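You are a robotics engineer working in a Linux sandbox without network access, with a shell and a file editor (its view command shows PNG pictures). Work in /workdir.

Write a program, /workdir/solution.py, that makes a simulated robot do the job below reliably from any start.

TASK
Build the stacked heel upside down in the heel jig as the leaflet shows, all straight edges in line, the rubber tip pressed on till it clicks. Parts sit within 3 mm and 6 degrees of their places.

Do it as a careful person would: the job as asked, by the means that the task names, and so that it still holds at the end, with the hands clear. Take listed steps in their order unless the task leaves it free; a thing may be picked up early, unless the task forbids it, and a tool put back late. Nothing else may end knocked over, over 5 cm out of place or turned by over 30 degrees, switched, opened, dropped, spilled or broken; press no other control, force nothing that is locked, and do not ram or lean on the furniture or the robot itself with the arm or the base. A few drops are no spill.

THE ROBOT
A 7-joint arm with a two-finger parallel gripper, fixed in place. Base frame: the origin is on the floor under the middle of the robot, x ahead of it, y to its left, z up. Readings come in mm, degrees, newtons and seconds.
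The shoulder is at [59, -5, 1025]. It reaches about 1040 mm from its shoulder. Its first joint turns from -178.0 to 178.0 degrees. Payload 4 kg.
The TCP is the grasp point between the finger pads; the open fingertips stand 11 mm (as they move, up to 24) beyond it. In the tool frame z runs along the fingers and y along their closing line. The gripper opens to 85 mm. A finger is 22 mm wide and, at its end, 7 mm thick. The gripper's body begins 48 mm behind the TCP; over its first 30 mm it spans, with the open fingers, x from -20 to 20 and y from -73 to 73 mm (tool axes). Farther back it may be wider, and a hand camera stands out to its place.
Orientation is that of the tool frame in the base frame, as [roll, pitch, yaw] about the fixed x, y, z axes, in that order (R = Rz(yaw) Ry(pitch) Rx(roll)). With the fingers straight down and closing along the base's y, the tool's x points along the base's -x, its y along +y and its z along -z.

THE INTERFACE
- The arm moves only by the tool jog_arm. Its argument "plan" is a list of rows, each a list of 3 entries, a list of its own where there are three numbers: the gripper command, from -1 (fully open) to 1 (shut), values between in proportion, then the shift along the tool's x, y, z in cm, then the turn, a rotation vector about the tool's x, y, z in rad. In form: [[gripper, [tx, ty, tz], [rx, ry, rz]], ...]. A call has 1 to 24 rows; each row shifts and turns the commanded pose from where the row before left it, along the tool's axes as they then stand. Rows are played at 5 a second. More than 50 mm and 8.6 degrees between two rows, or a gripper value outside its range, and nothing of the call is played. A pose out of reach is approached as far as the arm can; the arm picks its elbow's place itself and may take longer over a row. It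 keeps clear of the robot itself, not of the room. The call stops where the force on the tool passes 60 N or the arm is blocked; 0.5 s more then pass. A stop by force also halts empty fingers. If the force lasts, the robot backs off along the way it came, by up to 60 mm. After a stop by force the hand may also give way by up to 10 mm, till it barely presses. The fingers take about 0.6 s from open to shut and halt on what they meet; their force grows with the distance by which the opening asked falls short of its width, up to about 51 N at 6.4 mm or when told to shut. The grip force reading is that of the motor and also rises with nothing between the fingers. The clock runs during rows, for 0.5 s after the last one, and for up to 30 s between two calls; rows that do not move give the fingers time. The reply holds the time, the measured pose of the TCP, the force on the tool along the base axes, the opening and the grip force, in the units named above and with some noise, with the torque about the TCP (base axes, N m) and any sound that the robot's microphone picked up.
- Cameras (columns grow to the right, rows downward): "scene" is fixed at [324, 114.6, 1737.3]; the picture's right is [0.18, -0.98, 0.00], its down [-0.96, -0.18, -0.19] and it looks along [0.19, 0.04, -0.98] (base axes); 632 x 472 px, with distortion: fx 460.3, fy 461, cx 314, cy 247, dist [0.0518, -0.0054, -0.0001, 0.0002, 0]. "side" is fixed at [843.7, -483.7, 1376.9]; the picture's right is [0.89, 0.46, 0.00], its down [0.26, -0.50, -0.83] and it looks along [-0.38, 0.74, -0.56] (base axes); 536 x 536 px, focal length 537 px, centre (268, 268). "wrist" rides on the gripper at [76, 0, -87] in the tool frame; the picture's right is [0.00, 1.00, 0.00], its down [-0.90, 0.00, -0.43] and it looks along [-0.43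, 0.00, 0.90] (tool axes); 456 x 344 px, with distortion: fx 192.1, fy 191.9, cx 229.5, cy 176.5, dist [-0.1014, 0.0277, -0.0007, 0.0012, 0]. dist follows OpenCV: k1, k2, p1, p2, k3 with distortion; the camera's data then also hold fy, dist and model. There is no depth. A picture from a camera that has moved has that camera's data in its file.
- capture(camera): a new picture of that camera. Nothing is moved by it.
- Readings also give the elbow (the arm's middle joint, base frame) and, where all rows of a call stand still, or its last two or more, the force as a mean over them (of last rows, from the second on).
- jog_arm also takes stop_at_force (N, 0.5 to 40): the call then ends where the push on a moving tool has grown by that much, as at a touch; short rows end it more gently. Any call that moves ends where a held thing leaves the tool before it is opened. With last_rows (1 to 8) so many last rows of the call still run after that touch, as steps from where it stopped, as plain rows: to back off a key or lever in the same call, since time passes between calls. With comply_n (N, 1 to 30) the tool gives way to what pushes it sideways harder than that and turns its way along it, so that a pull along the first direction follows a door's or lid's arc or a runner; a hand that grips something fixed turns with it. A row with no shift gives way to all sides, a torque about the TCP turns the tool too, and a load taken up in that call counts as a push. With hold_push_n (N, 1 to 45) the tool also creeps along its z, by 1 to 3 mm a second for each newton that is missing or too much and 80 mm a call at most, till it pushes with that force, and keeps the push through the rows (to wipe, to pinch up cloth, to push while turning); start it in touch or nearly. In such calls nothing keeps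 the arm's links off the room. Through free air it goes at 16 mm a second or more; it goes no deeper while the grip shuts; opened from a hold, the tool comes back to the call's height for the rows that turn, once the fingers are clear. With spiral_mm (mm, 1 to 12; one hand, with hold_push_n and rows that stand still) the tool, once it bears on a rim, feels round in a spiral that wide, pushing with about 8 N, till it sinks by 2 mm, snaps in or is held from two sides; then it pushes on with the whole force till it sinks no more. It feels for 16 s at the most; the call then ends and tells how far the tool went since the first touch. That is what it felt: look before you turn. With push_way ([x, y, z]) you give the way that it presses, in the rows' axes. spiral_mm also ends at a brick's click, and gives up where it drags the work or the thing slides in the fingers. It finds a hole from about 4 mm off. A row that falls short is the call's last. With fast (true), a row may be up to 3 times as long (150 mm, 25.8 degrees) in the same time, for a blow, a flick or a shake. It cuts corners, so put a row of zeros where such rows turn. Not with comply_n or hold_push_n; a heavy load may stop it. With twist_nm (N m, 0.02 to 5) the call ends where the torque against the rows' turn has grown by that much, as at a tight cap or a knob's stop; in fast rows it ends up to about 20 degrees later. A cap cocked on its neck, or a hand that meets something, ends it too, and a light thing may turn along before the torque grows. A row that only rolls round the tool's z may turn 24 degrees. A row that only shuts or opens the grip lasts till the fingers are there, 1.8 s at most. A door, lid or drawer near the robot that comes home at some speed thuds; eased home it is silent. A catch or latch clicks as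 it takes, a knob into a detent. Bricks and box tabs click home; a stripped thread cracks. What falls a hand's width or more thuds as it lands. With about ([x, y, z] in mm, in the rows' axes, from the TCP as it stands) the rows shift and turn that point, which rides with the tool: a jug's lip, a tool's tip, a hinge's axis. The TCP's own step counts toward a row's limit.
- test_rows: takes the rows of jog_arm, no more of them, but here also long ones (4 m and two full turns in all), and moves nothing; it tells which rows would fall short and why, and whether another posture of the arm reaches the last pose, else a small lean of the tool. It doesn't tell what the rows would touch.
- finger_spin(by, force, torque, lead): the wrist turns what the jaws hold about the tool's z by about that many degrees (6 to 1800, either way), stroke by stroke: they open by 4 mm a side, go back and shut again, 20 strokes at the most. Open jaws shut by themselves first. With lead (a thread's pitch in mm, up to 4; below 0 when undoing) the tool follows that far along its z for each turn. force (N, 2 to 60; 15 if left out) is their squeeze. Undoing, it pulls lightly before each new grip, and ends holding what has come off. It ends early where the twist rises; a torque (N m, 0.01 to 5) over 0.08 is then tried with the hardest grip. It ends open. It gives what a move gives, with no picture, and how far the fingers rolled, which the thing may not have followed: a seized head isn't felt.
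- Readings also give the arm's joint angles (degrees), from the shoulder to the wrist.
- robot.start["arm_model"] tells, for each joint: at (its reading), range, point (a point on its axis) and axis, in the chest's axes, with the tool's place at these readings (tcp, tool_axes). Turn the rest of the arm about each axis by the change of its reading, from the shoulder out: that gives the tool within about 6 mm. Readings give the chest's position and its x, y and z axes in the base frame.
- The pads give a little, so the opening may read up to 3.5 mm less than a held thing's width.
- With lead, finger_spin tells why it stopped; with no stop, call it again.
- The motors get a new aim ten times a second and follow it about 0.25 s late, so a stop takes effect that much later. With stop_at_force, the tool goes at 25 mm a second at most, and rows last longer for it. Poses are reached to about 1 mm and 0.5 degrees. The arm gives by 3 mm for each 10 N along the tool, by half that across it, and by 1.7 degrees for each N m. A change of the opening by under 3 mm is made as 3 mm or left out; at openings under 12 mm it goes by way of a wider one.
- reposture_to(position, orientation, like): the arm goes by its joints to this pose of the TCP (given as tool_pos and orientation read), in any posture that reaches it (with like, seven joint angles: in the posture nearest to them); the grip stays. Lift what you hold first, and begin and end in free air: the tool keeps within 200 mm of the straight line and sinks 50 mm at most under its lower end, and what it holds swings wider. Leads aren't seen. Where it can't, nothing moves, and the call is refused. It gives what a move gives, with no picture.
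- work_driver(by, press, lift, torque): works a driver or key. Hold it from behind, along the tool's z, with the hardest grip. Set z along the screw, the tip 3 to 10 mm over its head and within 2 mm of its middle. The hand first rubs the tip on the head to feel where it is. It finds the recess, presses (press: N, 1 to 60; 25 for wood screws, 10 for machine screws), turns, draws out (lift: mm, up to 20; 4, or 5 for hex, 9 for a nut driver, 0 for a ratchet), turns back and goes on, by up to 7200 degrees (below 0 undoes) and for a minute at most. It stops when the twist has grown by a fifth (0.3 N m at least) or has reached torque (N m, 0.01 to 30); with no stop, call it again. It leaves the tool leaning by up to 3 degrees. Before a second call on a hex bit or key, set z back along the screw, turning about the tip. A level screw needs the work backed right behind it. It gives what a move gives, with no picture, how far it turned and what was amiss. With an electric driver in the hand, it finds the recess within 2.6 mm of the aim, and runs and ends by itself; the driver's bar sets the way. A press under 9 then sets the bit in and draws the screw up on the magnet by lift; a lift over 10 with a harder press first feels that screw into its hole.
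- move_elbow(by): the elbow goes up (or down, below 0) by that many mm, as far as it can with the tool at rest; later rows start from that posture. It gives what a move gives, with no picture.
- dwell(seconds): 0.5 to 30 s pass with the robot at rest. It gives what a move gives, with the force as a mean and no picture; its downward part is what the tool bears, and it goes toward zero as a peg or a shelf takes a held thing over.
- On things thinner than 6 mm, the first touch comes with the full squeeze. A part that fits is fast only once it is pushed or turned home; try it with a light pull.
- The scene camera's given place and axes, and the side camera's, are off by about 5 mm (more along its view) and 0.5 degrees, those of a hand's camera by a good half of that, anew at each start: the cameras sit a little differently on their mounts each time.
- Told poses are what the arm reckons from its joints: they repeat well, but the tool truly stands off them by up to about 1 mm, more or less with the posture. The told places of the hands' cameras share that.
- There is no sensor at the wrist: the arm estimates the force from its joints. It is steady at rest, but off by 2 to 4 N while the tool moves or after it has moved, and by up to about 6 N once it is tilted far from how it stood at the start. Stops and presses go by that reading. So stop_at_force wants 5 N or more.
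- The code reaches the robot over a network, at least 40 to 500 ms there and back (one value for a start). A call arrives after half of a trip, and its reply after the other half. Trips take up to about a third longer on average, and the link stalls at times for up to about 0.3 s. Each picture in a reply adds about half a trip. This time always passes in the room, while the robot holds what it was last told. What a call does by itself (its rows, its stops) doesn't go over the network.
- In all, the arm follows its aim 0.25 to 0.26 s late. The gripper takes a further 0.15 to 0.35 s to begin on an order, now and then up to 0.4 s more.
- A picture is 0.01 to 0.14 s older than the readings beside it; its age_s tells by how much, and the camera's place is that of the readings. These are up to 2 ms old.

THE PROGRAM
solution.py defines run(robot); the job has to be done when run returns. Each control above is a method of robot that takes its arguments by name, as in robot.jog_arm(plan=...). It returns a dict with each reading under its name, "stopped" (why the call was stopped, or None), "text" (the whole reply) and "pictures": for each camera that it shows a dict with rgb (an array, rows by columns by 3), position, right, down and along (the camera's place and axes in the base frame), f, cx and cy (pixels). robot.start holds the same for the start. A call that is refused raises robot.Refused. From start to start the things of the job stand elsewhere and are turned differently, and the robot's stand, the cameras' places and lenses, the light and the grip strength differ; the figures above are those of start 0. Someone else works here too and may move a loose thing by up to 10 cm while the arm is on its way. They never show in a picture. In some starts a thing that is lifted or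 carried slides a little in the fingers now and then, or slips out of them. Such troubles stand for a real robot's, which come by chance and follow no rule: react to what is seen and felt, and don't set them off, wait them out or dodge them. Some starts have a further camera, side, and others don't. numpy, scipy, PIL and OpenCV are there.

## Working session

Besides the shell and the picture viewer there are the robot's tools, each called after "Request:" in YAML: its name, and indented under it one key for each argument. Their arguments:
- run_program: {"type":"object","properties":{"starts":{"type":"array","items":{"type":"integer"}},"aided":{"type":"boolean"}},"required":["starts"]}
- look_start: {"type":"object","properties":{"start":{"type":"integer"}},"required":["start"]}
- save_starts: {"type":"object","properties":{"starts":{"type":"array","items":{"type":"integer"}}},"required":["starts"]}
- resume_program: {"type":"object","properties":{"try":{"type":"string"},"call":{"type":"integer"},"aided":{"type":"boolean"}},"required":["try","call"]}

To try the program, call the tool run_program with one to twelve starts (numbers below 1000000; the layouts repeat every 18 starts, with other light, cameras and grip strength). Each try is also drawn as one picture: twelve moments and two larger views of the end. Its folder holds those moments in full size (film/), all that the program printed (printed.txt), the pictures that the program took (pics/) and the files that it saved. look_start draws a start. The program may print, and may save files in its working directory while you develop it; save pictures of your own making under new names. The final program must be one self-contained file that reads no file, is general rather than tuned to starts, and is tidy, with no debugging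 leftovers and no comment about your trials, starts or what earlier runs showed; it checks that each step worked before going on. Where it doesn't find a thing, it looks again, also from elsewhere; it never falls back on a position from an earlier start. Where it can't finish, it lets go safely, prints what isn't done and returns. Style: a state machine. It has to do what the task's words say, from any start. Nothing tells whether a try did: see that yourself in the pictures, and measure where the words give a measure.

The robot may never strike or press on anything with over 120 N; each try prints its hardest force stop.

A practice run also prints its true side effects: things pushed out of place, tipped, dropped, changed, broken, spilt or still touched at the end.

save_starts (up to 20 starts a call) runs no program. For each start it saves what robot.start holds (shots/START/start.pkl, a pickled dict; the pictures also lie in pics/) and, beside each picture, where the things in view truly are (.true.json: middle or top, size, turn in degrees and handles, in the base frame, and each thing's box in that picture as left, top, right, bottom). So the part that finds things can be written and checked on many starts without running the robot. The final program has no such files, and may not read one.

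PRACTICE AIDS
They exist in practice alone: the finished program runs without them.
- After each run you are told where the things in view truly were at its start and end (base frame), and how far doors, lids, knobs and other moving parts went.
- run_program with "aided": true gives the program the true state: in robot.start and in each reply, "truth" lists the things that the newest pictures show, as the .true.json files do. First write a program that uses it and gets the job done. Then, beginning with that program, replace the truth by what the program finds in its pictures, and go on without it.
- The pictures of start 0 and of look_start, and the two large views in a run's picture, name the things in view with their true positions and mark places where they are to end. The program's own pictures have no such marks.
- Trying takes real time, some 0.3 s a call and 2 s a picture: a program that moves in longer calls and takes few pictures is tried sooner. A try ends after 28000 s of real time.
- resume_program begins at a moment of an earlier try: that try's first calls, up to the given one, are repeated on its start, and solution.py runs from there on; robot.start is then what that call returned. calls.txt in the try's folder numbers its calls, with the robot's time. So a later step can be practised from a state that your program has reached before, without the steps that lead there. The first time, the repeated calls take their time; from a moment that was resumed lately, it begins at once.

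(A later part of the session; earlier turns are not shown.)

View /workdir/w/a.png

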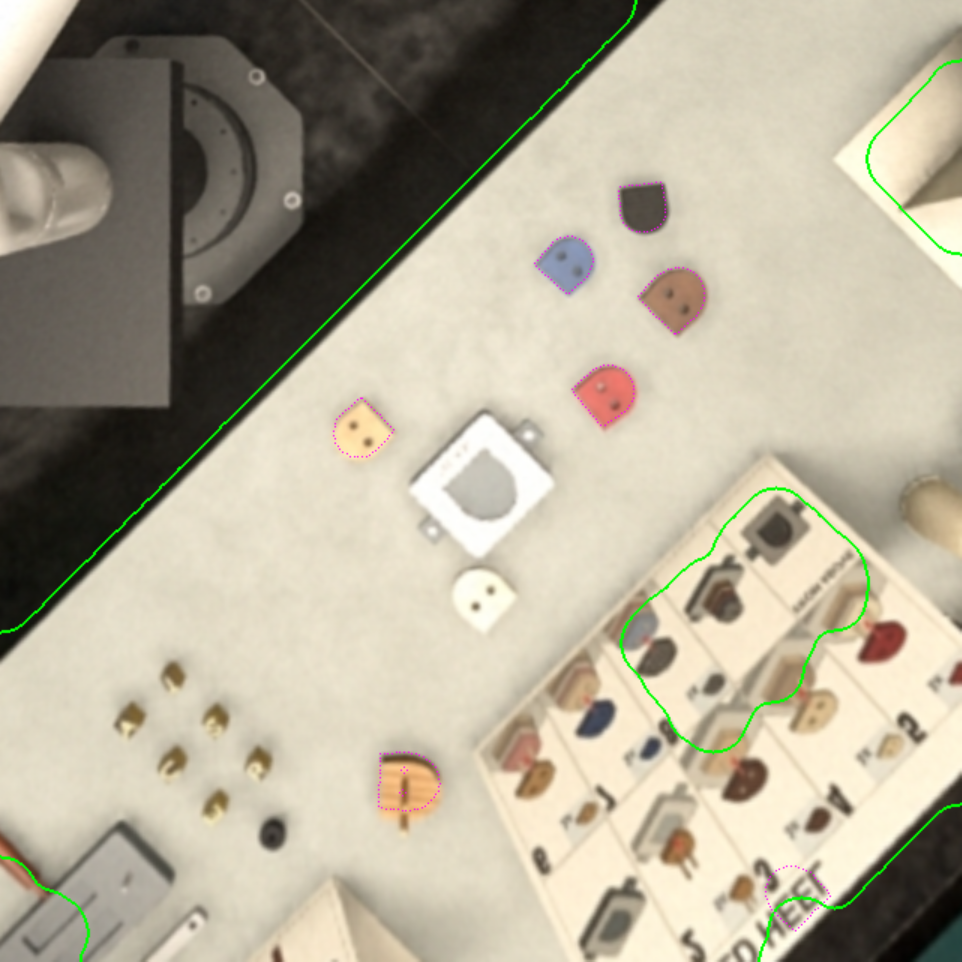

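```bash
cd /workdir && wc -l src/*.py && cat src/a_geometry.py src/b_vision.py
```

```text
  286 src/a_geometry.py
  455 src/b_vision.py
  207 src/c_arm.py
  328 src/d_bench.py
  573 src/e_job.py
   60 src/z_dev.py
 1909 total
"""Builds the stacked heel upside down in its jig: seat, five lifts, rubber tip.

Lengths are in mm and angles in degrees. A pose is a 4 x 4 matrix in the base frame. The frame of
a part has its origin on its underside, midway between its holes, with y toward the round end.
"""
import itertools
from dataclasses import dataclass
from enum import Enum, auto
from functools import lru_cache

import cv2
import numpy as np
from scipy import ndimage
from scipy.optimize import least_squares, linear_sum_assignment
from scipy.spatial.transform import Rotation

# ------------------------------------------------------------------ the things of the job

BENCH_HEIGHT = 740.0                # first guess only: the fingers feel for the true height
PIN_LINE, WAIST = 24.0, 26.0        # from the straight edge to the holes and to the widest place
PIN_X, PIN_RADIUS, PIN_TOP, HOLE_RADIUS = 11.0, 3.1, 58.0, 4.25
PLATE_TOP, POCKET_FLOOR, POCKET_PLAY = 17.0, 12.0, 1.9
PLATE_HALF, EAR_END, EAR_HALF, EAR_TOP = (54.3, 49.1), 74.0, 12.0, 8.0


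@dataclass(frozen=True)
class Part:
    name: str
    width: float
    height: float
    colour: tuple                   # log(R/G), log(B/G), log(brightness), relative to the bench

    @property
    def length(self):
        return self.width + 2

    @property
    def middle(self):
        return np.array([0.0, self.length / 2 - PIN_LINE, 0.0])

    @property
    def core(self):
        return self.middle + [0, 0, self.height / 2]


SEAT = Part("heel seat", 58, 14, (0.25, -0.29, -0.24))
TIP = Part("rubber tip", 46, 10, (0.04, -0.01, -1.05))
LEAFLET_ORDER = (
    SEAT,
    Part("brown lift", 56, 8, (0.29, -0.15, -0.58)),
    Part("cream lift", 54, 8, (0.04, -0.08, 0.20)),
    Part("red lift", 52, 8, (0.77, 0.01, -0.50)),
    Part("tan lift", 50, 8, (0.19, -0.26, -0.05)),
    Part("blue lift", 48, 8, (-0.18, 0.35, -0.45)),
    TIP,
)


def stack_height(count):
    """The height of the top of the first parts over the seat's underside."""
    return sum(part.height for part in LEAFLET_ORDER[:count])


# ------------------------------------------------------------------ poses


def make_pose(position, angles=(0, 0, 0)):
    pose = np.eye(4)
    pose[:3, :3] = Rotation.from_euler("xyz", angles, degrees=True).as_matrix()
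    pose[:3, 3] = position
    return pose


def twist(six):
    """The small motion given by a shift and a rotation vector."""
    pose = np.eye(4)
    pose[:3, :3] = cv2.Rodrigues(np.radians(np.asarray(six[3:], float)))[0]
    pose[:3, 3] = six[:3]
    return pose


def untwist(pose):
    return np.r_[pose[:3, 3], Rotation.from_matrix(pose[:3, :3]).as_rotvec(degrees=True)]


def shifted(pose, by):
    pose = pose.copy()
    pose[:3, 3] += by
    return pose


def raised(pose, by):
    return shifted(pose, (0, 0, by))


def apply(pose, points):
    return np.asarray(points, float) @ pose[:3, :3].T + pose[:3, 3]


def inv(pose):
    return np.linalg.inv(pose)


def yaw_of(pose):
    return np.degrees(np.arctan2(pose[1, 0], pose[0, 0]))


def tilt_of(pose):
    return np.degrees(np.arccos(np.clip(pose[2, 2], -1, 1)))


def turned_over(part, pose):
    return pose @ twist([0, 0, part.height, 0, 180, 0])


def laid_flat(pose, level):
    return make_pose([*pose[:2, 3], level], (0, 0, yaw_of(pose)))


def wrap(angle):
    return (angle + 180) % 360 - 180


def heading(yaw):
    return np.array([np.cos(np.radians(yaw)), np.sin(np.radians(yaw)), 0.0])


def gap(a, b):
    """The level distance between two poses."""
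    return np.hypot(*(a[:2, 3] - b[:2, 3]))


def at_height(points, z):
    return np.c_[points, np.broadcast_to(z, len(points))]


# ------------------------------------------------------------------ shapes and their visible edges


def heel_polygon(width, grown=0.0):
    half, length = width / 2, width + 2
    arc = np.linspace(0, np.pi, 41)
    corner = 0.94 * half + grown
    back = np.c_[(half + grown) * np.cos(arc), WAIST + (length - WAIST + grown) * np.sin(arc)]
    return np.r_[[[-corner, -grown], [corner, -grown]], back] - [0, PIN_LINE]


def box_polygon(half_x, half_y):
    return np.array([[-1, -1], [1, -1], [1, 1], [-1, 1]]) * [half_x, half_y]


def along_polygon(polygon, spacing, corner_gap=1.5):
    """Evenly spaced points of an anticlockwise polygon, away from corners, with outward normals."""
    steps = np.roll(polygon, -1, 0) - polygon
    lengths = np.linalg.norm(steps, axis=1)
    ways = steps / lengths[:, None]
    begins = np.r_[0, np.cumsum(lengths)]
    run = np.arange(spacing / 2, begins[-1], spacing)
    side = np.searchsorted(begins, run, "right") - 1
    points = polygon[side] + ways[side] * (run - begins[side])[:, None]
    corners = polygon[(ways * np.roll(ways, 1, 0)).sum(1) < 0.7]
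    keep = np.linalg.norm(points[:, None] - corners, axis=2).min(1, initial=np.inf) > corner_gap
    return points[keep], (ways[side][:, ::-1] * [1, -1])[keep]


def pin_circles(radius, count=12):
    angle = np.arange(count) * 2 * np.pi / count
    normals = np.tile(np.c_[np.cos(angle), np.sin(angle)], (2, 1))
    return np.repeat([[-PIN_X, 0], [PIN_X, 0]], count, 0) + radius * normals, normals


def level_edge(points, normals, z, weight):
    """Rows of [point, tangent, weight], the form in which every shape gives its edges."""
    tangents = at_height(normals[:, ::-1] * [-1, 1], 0)
    return np.c_[at_height(points, z), tangents, np.broadcast_to(weight, len(points))]


def pin_edges(eye, lowest):
    """The rims and the flanks of the seat's pins, from the height `lowest` up."""
    rows = [level_edge(*pin_circles(PIN_RADIUS), PIN_TOP - 0.3, 1.0)]
    for x in (-PIN_X, PIN_X):
        sight = np.array([x, 0]) - eye[:2]
        if np.hypot(*sight) > 0.2 * (eye[2] - PIN_TOP):
            across = sight[::-1] * [-1, 1] / np.hypot(*sight) * PIN_RADIUS
            for z, side in itertools.product(np.arange(PIN_TOP - 3, lowest + 3, -6), (-1, 1)):
                rows.append([[x + side * across[0], side * across[1], z, 0, 0, 1, 1.0]])
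    return np.vstack(rows)


class PartShape:
    def __init__(self, part, threaded=False, creased=False):
        self.part, self.threaded, self.creased = part, threaded, creased
        self.middle = part.middle
        self.points, self.normals = along_polygon(heel_polygon(part.width), 2.0)

    def edges(self, eye, focal):
        """The edges seen from `eye`. A wall that shows as a sliver gives a doubtful edge."""
        part, points, normals = self.part, self.points, self.normals
        sight = eye - at_height(points, part.height)
        wall = focal * part.height * (sight[:, :2] * normals).sum(1) / (sight ** 2).sum(1)
        weights = np.where((wall > 0.5) & (wall < 3.5) & (part is not TIP), 0.3, 1.0)
        rows = []
        for z, face_shows in ((part.height, eye[2] > part.height), (0, eye[2] < 0)):
            rows.append(level_edge(points, normals, z, weights)[(wall > 0) != face_shows])
            if face_shows and part not in (SEAT, TIP) and not self.threaded:
                rows.append(level_edge(*pin_circles(HOLE_RADIUS), z, 0.7))
        if self.creased:                    # with the edge between the top and the wall in sight
            rows.append(level_edge(points, normals, part.height, 0.8)[wall > 3.5])
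        if part is SEAT and eye[2] > part.height:
            rows.append(pin_edges(eye, part.height) * [1, 1, 1, 1, 1, 1, 0.5])
        return np.vstack(rows)


class PinShape:
    middle = np.zeros(3)

    def __init__(self, covered):
        self.covered = covered

    def edges(self, eye, focal):
        return pin_edges(eye, self.covered)


class HeldShape:
    """A part at the pose `gripped` in the tool frame, so that it slides along the tool's axes."""

    def __init__(self, part, gripped):
        self.shape, self.gripped = PartShape(part, creased=part is not TIP), gripped
        self.middle = apply(gripped, part.middle)

    def edges(self, eye, focal):
        rows = self.shape.edges(apply(inv(self.gripped), eye), focal)
        return np.c_[apply(self.gripped, rows[:, :3]), rows[:, 3:6] @ self.gripped[:3, :3].T, rows[:, 6]]


class JigShape:
    middle = np.zeros(3)

    def __init__(self):
        self.pocket = along_polygon(heel_polygon(SEAT.width, POCKET_PLAY), 3.0)
        self.plate = along_polygon(box_polygon(*PLATE_HALF), 5.0, corner_gap=10.0)

    def edges(self, eye, focal):
        """The rims that hide what lies behind them count most."""
        rows = []
        for (points, normals), outward in ((self.pocket, -1), (self.plate, 1)):
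            facing = outward * ((eye[:2] - points) * normals).sum(1) > 0
            rows.append(level_edge(points, normals, PLATE_TOP, np.where(facing, 0.6, 1.0)))
        return np.vstack(rows)


def finger_reach(opening):
    """How far the fingertips stand beyond the TCP: they swing on links as the gripper shuts."""
    return np.sqrt(57.5 ** 2 - (opening / 2 - 5.5) ** 2) - 33.0


def finger_drop(pose, opening):
    """How far the lowest corner of the fingertips lies under the TCP."""
    down = -pose[2, :3]
    return finger_reach(opening) * down[2] + 11 * abs(down[0]) + opening / 2 * abs(down[1])


def box_points(x, y, z, spacing):
    runs = [np.linspace(low, high, int((high - low) / spacing) + 2) for low, high in (x, y, z)]
    return np.array(list(itertools.product(*runs)))


@lru_cache(maxsize=64)
def hand_points(opening):
    """Points that fill the hand, in the tool frame: fingers, links, body, wrist and cameras."""
    half, tip = opening / 2, finger_reach(opening)
    side = np.vstack([box_points((-11, 11), (half, half + 7.5), (tip - 37, tip), 4),
                      box_points((-20, 20), (half, half + 22), (-48, tip - 37), 8),
                      box_points((-22, 22), (0, 75), (-80, -46), 12),
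                      box_points((-60, 46), (0, 46), (-220, -74), 20),
                      box_points((46, 86), (0, 18), (-120, -76), 12),
                      box_points((86, 101), (0, 18), (-120, -94), 12),
                      box_points((46, 88), (0, 52), (-150, -120), 15),
                      box_points((-60, 60), (0, 60), (-370, -250), 30)])
    return np.vstack([side, side * [1, -1, 1]])


def part_points(part):
    rim = along_polygon(heel_polygon(part.width), 4.0, corner_gap=0)[0]
    pins = [at_height(pin_circles(PIN_RADIUS, 4)[0], PIN_TOP)] if part is SEAT else []
    return np.vstack([at_height(rim, 0), at_height(rim, part.height), *pins])
# ------------------------------------------------------------------ pictures


class View:
    """A picture and its camera. `mount` corrects the told place of the camera. For the hand's
    camera, `tool` and `opening` tell where the gripper is in the way."""

    def __init__(self, picture, mount=None, tool=None, opening=None):
        self.told = np.eye(4)
        self.told[:3] = np.array([picture[key] for key in ("right", "down", "along", "position")]).T
        self.pose = self.told if mount is None else self.told @ mount
        self.focal = np.array([picture["f"], picture.get("fy", picture["f"])], float)
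        self.centre = np.array([picture["cx"], picture["cy"]], float)
        self.lens = np.asarray(picture.get("dist", np.zeros(5)), float)
        self.tool, self.opening = tool, opening
        self.image = cv2.GaussianBlur(np.asarray(picture["rgb"], np.float32), (0, 0), 0.6)
        self.tensor = structure_tensor(self.image)
        self.clear = np.pad(np.ones(np.subtract(self.image.shape[:2], 8), np.uint8), 4)

    def cover(self, points):
        """Marks what lies behind these points as out of sight."""
        hull = cv2.convexHull(np.round(self.project(points)).astype(np.int32))
        cv2.fillConvexPoly(self.clear, hull, 0)
        cv2.polylines(self.clear, [hull], True, 0, 7)

    @property
    def eye(self):
        return self.pose[:3, 3]

    def project(self, points, pose=None):
        pose = self.pose if pose is None else pose
        seen = (points - pose[:3, 3]) @ pose[:3, :3]
        depth = np.maximum(seen[..., 2], 1e-3)
        x, y = np.clip(seen[..., 0] / depth, -2, 2), np.clip(seen[..., 1] / depth, -2, 2)
        k1, k2, p1, p2, k3 = self.lens
        r2 = x * x + y * y
        gain = 1 + r2 * (k1 + r2 * (k2 + r2 * k3))
        bent = (x * gain + 2 * p1 * x * y + p2 * (r2 + 2 * x * x),
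                y * gain + p1 * (r2 + 2 * y * y) + 2 * p2 * x * y)
        return np.stack(bent, -1) * self.focal + self.centre

    def shows(self, points):
        pixels = np.clip(np.round(self.project(points)), 0, np.subtract(self.clear.shape[::-1], 1))
        shown = self.clear[pixels[..., 1].astype(int), pixels[..., 0].astype(int)] > 0
        if self.tool is not None:
            to_tool = inv(self.tool)
            eye, ends = apply(to_tool, self.eye), apply(to_tool, points)
            for face in (-12.0, 0.0, 12.0):
                share = (eye[0] - face) / np.maximum(eye[0] - ends[..., 0], 1e-6)
                crossing = eye + share[..., None] * (ends - eye)
                aside, ahead = np.abs(crossing[..., 1]) - self.opening / 2, crossing[..., 2]
                fingers = (aside > -1.5) & (ahead < finger_reach(self.opening) + 2)
                links = (aside > -8) & (ahead < -30)
                shown &= (share > 1.1) | ~(fingers | links | (ahead < -46))
        return shown

    def colours(self, points):
        return sample(self.image, self.project(points))

    def normals(self, points, tangents):
        way = self.project(points + 0.1 * tangents) - self.project(points)
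        return way[:, ::-1] * [1, -1] / (np.linalg.norm(way, axis=1, keepdims=True) + 1e-9)

    def edges_of(self, shape, pose):
        """The points, their normals in the picture and their weights, of the edges in sight."""
        rows = shape.edges(apply(inv(pose), self.eye), self.focal[0])
        rows = rows[self.shows(apply(pose, rows[:, :3]))]
        normals = self.normals(apply(pose, rows[:, :3]), rows[:, 3:6] @ pose[:3, :3].T)
        return rows[:, :3], normals, rows[:, 6]


def structure_tensor(image):
    gx, gy = (cv2.Sobel(image, cv2.CV_32F, dx, 1 - dx, scale=1 / 8) for dx in (1, 0))
    tensor = np.dstack([(gx * gx).sum(2), (gx * gy).sum(2), (gy * gy).sum(2)])
    return cv2.GaussianBlur(tensor, (0, 0), 0.7)


def sample(image, pixels, how=cv2.INTER_CUBIC):
    grid = pixels.astype(np.float32).reshape(len(pixels), -1, 2)
    values = cv2.remap(image, grid, None, how, borderMode=cv2.BORDER_REPLICATE)
    return values.reshape(*pixels.shape[:-1], -1)


class Grid:
    """A level square of cells; rows run along the base's y and columns along its x."""

    def __init__(self, centre, half, cell):
        self.corner, self.cell = np.asarray(centre[:2], float) - half, cell
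        run = np.arange(0, 2 * half + cell / 2, cell)
        self.xy = np.stack(np.meshgrid(run, run), -1) + self.corner

    def points(self, z):
        return np.dstack([self.xy, np.full(self.xy.shape[:2], z)])
< truncated lines 388-478 >
...el, the edge within `gate` along its normal, and whether there is one."""
    run = np.arange(-gate - 1.25, gate + 1.3, 0.25)
    line = pixels[:, None] + run[:, None] * normals[:, None]
    side = normals[:, None, ::-1] * [1, -1]
    profile = sum(sample(view.image, line + k * side) for k in (-0.9, 0, 0.9)) / 3
    level = np.maximum(profile.mean(1, keepdims=True), 1)
    profile = level / GAMMA * (np.maximum(profile, 0) / level) ** GAMMA
    slope = np.linalg.norm(profile[:, 8:] - profile[:, :-8], axis=2)
    before, here, after, run = slope[:, :-2], slope[:, 1:-1], slope[:, 2:], run[5:-5]
    peaks = (here >= before) & (here > after) & (here > 9)
    merit = peaks * np.sqrt(here) * np.exp(-0.5 * (run / gate) ** 2)
    best = np.arange(len(pixels)), merit.argmax(1)
    bend = np.minimum(before - 2 * here + after, -1e-6)
    offset = run[best[1]] + 0.25 * np.clip(0.5 * (before - after) / bend, -1, 1)[best]
    return pixels + offset[:, None] * normals, merit[best] > 0


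def match_edges(view, shape, pose, gate):
    points, normals, weights = view.edges_of(shape, pose)
    if len(points) == 0:
        return points, np.zeros((0, 2)), normals, weights, np.zeros(0, bool)
    edges, found = find_edges(view, view.project(apply(pose, points)), normals, gate)
    return points, edges, normals, weights, found


def refine(views, shape, pose, give=FLAT, prior=None, gates=(3.0, 2.0, 1.5, 1.5)):
    """Fits the shape to the pictures' edges; `give` weighs its departure from `prior`."""
    prior = pose if prior is None else prior
    free = np.flatnonzero(give)
    stiffness = np.asarray(give, float)[free] ** -2
    six = untwist(inv(prior) @ pose) * (np.asarray(give) > 0)
    nudges = 0.02 * np.eye(6)[free]

    def misses(values):
        trial = prior @ twist(values)
        return np.concatenate([((view.project(apply(trial, points)) - edges) * normals).sum(1)
                               for view, (points, edges, normals, *_) in zip(views, matches)])

    for gate in gates:
        matches = [match_edges(view, shape, prior @ twist(six), gate) for view in views]
        weights, found = (np.concatenate([match[k] for match in matches]) for k in (3, 4))
        if found.sum() < 8:
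            return Fit(pose, 0.0)
        for _ in range(4):
            miss = misses(six)
            slopes = np.array([(misses(six + nudge) - miss) / 0.02 for nudge in nudges])
            trust = found * weights / (1 + (miss / (0.3 * gate)) ** 2)
            matrix = (slopes * trust) @ slopes.T + np.diag(stiffness)
            six[free] -= np.linalg.solve(matrix, slopes @ (trust * miss) + stiffness * six[free])
    confirmed = found & (np.abs(misses(six)) < 0.8)
    return Fit(prior @ twist(six), weights @ confirmed / (weights.sum() + 3))


def best_fit(fits):
    return max(fits, key=lambda fit: fit.support, default=Fit(None, 0.0))


def track(view, shape, pose, reach, turns, give=FLAT):
    """The fit of a shape that lies within `reach` of the pose."""
    return refine([view], shape, search(view, shape, pose, reach, turns), give)


# ------------------------------------------------------------------ finding things


def outline_scores(view, grid, z, outlines, turn_step):
    """For each cell, how well one of the outlines fits there at the height z, and at which yaw."""
    points = grid.points(z)
    tensor = structure_tensor(view.colours(points)) * view.shows(points)[..., None]
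    total = tensor[..., 0] + tensor[..., 2]
    field = np.dstack([tensor[..., 0] - tensor[..., 2], 2 * tensor[..., 1]])
    field = cv2.GaussianBlur(field / (total + 8 * np.sqrt(total) + 8)[..., None], (0, 0), 0.7)
    scores, yaws = np.full(total.shape, -np.inf), np.zeros(total.shape)
    for (rim, normals), yaw in itertools.product(outlines, range(0, 360, turn_step)):
        turn = make_pose((0, 0, 0), (0, 0, yaw))[:2, :2].T
        half = int(np.linalg.norm(rim, axis=1).max() / grid.cell) + 1
        column, row = np.round(rim @ turn / grid.cell).astype(int).T + half
        nx, ny = (normals @ turn).T
        kernel = np.zeros((2 * half + 1, 2 * half + 1, 2), np.float32)
        np.add.at(kernel, (row, column), np.c_[nx * nx - ny * ny, 2 * nx * ny] / len(rim))
        score = sum(cv2.filter2D(field[..., k], -1, kernel[..., k]) for k in (0, 1))
        yaws[score > scores] = yaw
        scores = np.maximum(scores, score)
    return scores, yaws


def peaks_of(scores, spacing, count):
    cells = np.argwhere((scores == ndimage.maximum_filter(scores, spacing)) & (scores > 0.1))
    return sorted(map(tuple, cells), key=lambda cell: -scores[cell])[:count]


def find_jig(view, grid, bench):
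    """Looks for the jig anywhere on the grid."""
    shape = JigShape()
    outline = [np.r_[pocket, plate] for pocket, plate in zip(shape.pocket, shape.plate)]
    scores, yaws = outline_scores(view, grid, bench + PLATE_TOP, [outline], 5)
    poses = [make_pose([*grid.xy[cell], bench], (0, 0, yaws[cell]))
             for cell in peaks_of(scores, 5, 8)]
    best = best_fit(track(view, shape, pose, 5, (-4, 0, 4)) for pose in poses)
    return best.pose if best.support > 0.6 else None


def likeness(view, part, fit, white):
    """Above 0 where both the outline and the colour are those of the part."""
    off_colour = np.median(colour_distance(part, top_colours(view, part, fit.pose) - white))
    return fit.support - 0.57 - 0.02 * off_colour ** 2


def find_parts(view, parts, grid, allowed, level):
    """The poses of those parts that are seen lying flat at the height `level`."""
    points, white = grid.points(level + 8), bench_colour(view, grid, level)
    outlines = [along_polygon(heel_polygon(part.width) - part.middle[:2], 2.0)
                for part in LEAFLET_ORDER[::2]]
    scores, yaws = outline_scores(view, grid, level + 8, outlines, 10)
    cells = peaks_of(scores * allowed, int(60 / grid.cell), 3 * len(parts) + 3)
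    merits, poses = np.zeros((len(parts), len(cells))), {}
    for (i, part), (j, cell) in itertools.product(enumerate(parts), enumerate(cells)):
        middle = make_pose([*points[cell][:2], level], (0, 0, yaws[cell]))
        pose, shape = middle @ make_pose(-part.middle), PartShape(part)
        if colour_distance(part, top_colour(view, part, pose) - white) < 5:
            fit = track(view, shape, pose, 5, range(0, 360, 6))
            merits[i, j], poses[i, j] = max(0, likeness(view, part, fit, white)), fit.pose
    pairs = zip(*linear_sum_assignment(merits, maximize=True))
    return {parts[i]: poses[i, j] for i, j in pairs if merits[i, j] > 0}


def fit_held(view, part, gripped, last):
    """The pose in the tool frame of a part that was at `gripped` and may have slid to `last` or on.

    Apparent size is a poor guide to depth. So unless the part has clearly slid, the fit is moved
    along the line of sight to the depth at which it was gripped.
    """
    pads = make_pose([0, 0, apply(gripped, part.core)[2]])
    shape, prior = HeldShape(part, inv(pads) @ gripped), view.tool @ pads
    guess = view.tool @ last @ inv(gripped) @ pads
    fit = refine([view], shape, guess, SLIDE, prior)
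    if fit.support < 0.87:
        other = best_fit(refine([view], shape, prior @ make_pose((along, 0, -up)), SLIDE, raised(prior, up))
                         for along, up in SLIDES)
        fit = other if other.support > fit.support + 0.03 else fit
    slid = inv(prior) @ fit.pose
    sight = apply(slid, shape.middle) - apply(inv(prior), view.eye)
    sight /= sight @ slid[:3, 2]
    at_depth = shifted(slid, -sight * (slid[:3, 3] @ slid[:3, 2]))
    slid = at_depth if abs(at_depth[0, 3]) < 1.5 else shifted(slid, -sight * DEPTH_BIAS)
    return Fit(pads @ slid @ shape.gripped, fit.support)


def colour_chances(view, part, white):
    """For each pixel, how likely it is to show the part, in whatever light, and nothing else."""
    colours = cv2.GaussianBlur(log_colour(view.image) - white, (0, 0), 0.8)
    odds = {each: np.exp(-colour_distance(each, colours, 2.0) ** 2 / 4) for each in LEAFLET_ORDER}
    grey = np.exp(-(colours[..., :2] ** 2).sum(2) / (4 * 0.03 ** 2)) * (colours[..., 2] > -0.7)
    others = sum(odds.values()) - odds[part]
    chances = np.float32(odds[part] / (odds[part] + 0.5 * others + grey + 0.03))
    fingertips = view.project(apply(view.tool, (0, 0, finger_reach(view.opening))))
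    chances[int(fingertips[1]):] = 0
    return np.pad(chances[1:-1, 1:-1], 1)


def shows_holes(view, part, pose):
    """Whether the upper face is darker where the holes would be than right and left of them."""
    spots = box_points((-1.5, 1.5), (-2.5, 2.5), (part.height, part.height), 1.0)
    inner, outer = (np.mean([view.colours(apply(pose, spots + [x, 0, 0])) for x in places])
                    for places in ((-PIN_X, PIN_X), (-PIN_X - 7, 7 - PIN_X, PIN_X - 7, PIN_X + 7)))
    print("holes", round(inner / outer, 2), round(outer))  # DEV
    return inner < 0.89 * outer - 0.5


class ColourFit:
    """Fits a part in any attitude to where several views show its colour."""

    def __init__(self, views, part, grid, level):
        self.views, self.part, self.dice = views, part, np.random.default_rng(0)
        self.maps = [colour_chances(view, part, bench_colour(view, grid, level)) for view in views]
        rim, normals = along_polygon(heel_polygon(part.width), 8.0)
        self.rings = np.vstack([at_height(rim + grown * normals, z) - part.core
                                for grown in (-2.5, 3) for z in (-grown / 2, part.height + grown / 2)])

    def chances(self, points):
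        return np.array([sample(each, view.project(points), cv2.INTER_LINEAR)[..., 0]
                         for view, each in zip(self.views, self.maps)])

    def filling(self, turns, centres):
        """How well the colour fills the outline, and ends there, at each of these poses."""
        shown = self.chances(self.rings @ turns.transpose(0, 2, 1) + centres[:, None])
        inside, outside = np.moveaxis(shown.reshape(len(shown), len(turns), 2, 2, -1), 2, 0)
        return (inside.min(2) - outside.min(2)).mean((0, 2))

    def centres(self, grid, level):
        """The places over the grid at which all views show the colour."""
        layers = np.array([grid.points(level + z) for z in range(4, 90, 4)])
        volume = np.array([self.chances(layer).prod(0) ** 0.5 for layer in layers])
        near, around = (ndimage.gaussian_filter(volume, (1, blur / grid.cell, blur / grid.cell),
                                                mode="nearest") for blur in (12, 30))
        volume = near - around
        return [layers[volume[:, row, column].argmax(), row, column]
                for row, column in peaks_of(volume.max(0), int(30 / grid.cell), 3)]

    def poses(self, centre, brood=16):
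        """Rough poses near that centre: the best of many are shaken, ever less, and kept if better."""
        turns = Rotation.from_quat(self.dice.normal(size=(6000, 4))).as_matrix()
        centres = centre + self.dice.normal(size=(6000, 3)) * [4, 4, 11]
        scores = self.filling(turns, centres)
        for count, shake in zip(np.geomspace(240, 12, 18).astype(int), np.geomspace(1, 0.2, 18)):
            best = np.argsort(-scores)[:count]
            noise = self.dice.normal(size=(count, brood, 6)) * shake * [2.5, 2.5, 5, 0.2, 0.2, 0.2]
            noise[:, 0] = 0
            nudges = Rotation.from_rotvec(noise[..., 3:].reshape(-1, 3)).as_matrix()
            turns = nudges @ np.repeat(turns[best], brood, 0)
            centres = (centres[best, None] + noise[..., :3]).reshape(-1, 3)
            scores = self.filling(turns, centres)
            best = scores.reshape(count, brood).argmax(1) + brood * np.arange(count)
            turns, centres, scores = turns[best], centres[best], scores[best]
        poses = np.tile(np.eye(4), (len(turns), 1, 1))
        poses[:, :3, :3], poses[:, :3, 3] = turns, centres - turns @ self.part.core
        return poses[scores > 0.15]


def find_askew(views, part, grid, level, possible):
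    """Looks in several views for a part that may lie in any pose that is `possible`. Its colour
    gives rough poses, and its edges decide. Only the seat's pins tell one face from the other."""
    colour, best = ColourFit(views, part, grid, level), (0.0, Fit(None, 0.0))
    pins = [(x, 0, PIN_TOP - down) for x in (-PIN_X, PIN_X) for down in (4, 8, 12)]
    for rough in itertools.chain(*map(colour.poses, colour.centres(grid, level))):
        faces = sorted((rough, turned_over(part, rough)), key=tilt_of)
        for start in faces if part is SEAT else faces[:1]:
            fit = refine(views, PartShape(part), start, ANYHOW, gates=(6, 5, 4, 4, 3, 3, 2, 1.5))
            core = apply(fit.pose, part.core)
            merit = fit.support + (part is SEAT) * colour.chances(apply(fit.pose, pins)).mean()
            if (merit > best[0] and possible(part, fit.pose)
                    and colour.filling(fit.pose[None, :3, :3], core[None])[0] > 0.15):
                best = (merit, fit)
    return best[1] if best[1].pose is None else settle(views, part, best[1], level)


def settle(views, part, fit, level):
    """Shakes a fit whose edges may have caught on the wrong lines, and lays it flat if it can."""
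    shape, gates = PartShape(part), (4, 3, 2, 1.5)
    shaken = [fit.pose @ twist([0, 0, 0, *7 * heading(way)]) for way in range(0, 360, 60)]
    fit = best_fit([fit, *(refine(views, shape, each, ANYHOW, gates=gates) for each in shaken)])
    flat = refine(views, shape, laid_flat(fit.pose, level), gates=gates)
    return flat if tilt_of(fit.pose) < 15 and flat.support > fit.support - 0.05 else fit


def fit_mount(views, poses, level):
    """Finds the hand camera's error and the jig's true pose from views of the jig, in each of
    which it seems to be at one of `poses`. The arm may stand a little off in each view."""
    shape = JigShape()
    guess = make_pose([*np.mean([pose[:2, 3] for pose in poses], 0), level], (0, 0, yaw_of(poses[0])))
    spread = np.r_[3, 3, 5, 0.5, 0.5, 0.5, 50, 50, 50, np.full(3 * len(views), 0.4)]
    values = np.zeros(len(spread))

    def unpack(values):
        jig = guess @ twist([*values[6:8], 0, 0, 0, values[8]])
        return twist(values[:6]), jig, [shifted(jig, by) for by in values[9:].reshape(-1, 3)]

    def misses(values):
        mount, _, jigs = unpack(values)
        rows = [values / spread]
        for view, jig, (points, edges, normals, weights, found) in zip(views, jigs, matches):
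            miss = ((view.project(apply(jig, points), view.told @ mount) - edges) * normals).sum(1)
            rows.append(miss / (1 + (miss / 0.4) ** 2) ** 0.25 * weights * found)
        return np.concatenate(rows)

    for _ in range(3):
        matches = [match_edges(view, shape, pose, 2.0) for view, pose in zip(views, poses)]
        values = least_squares(misses, values).x
        mount, jig, poses = unpack(values)
        for view in views:
            view.pose = view.told @ mount
    return mount, jig
```

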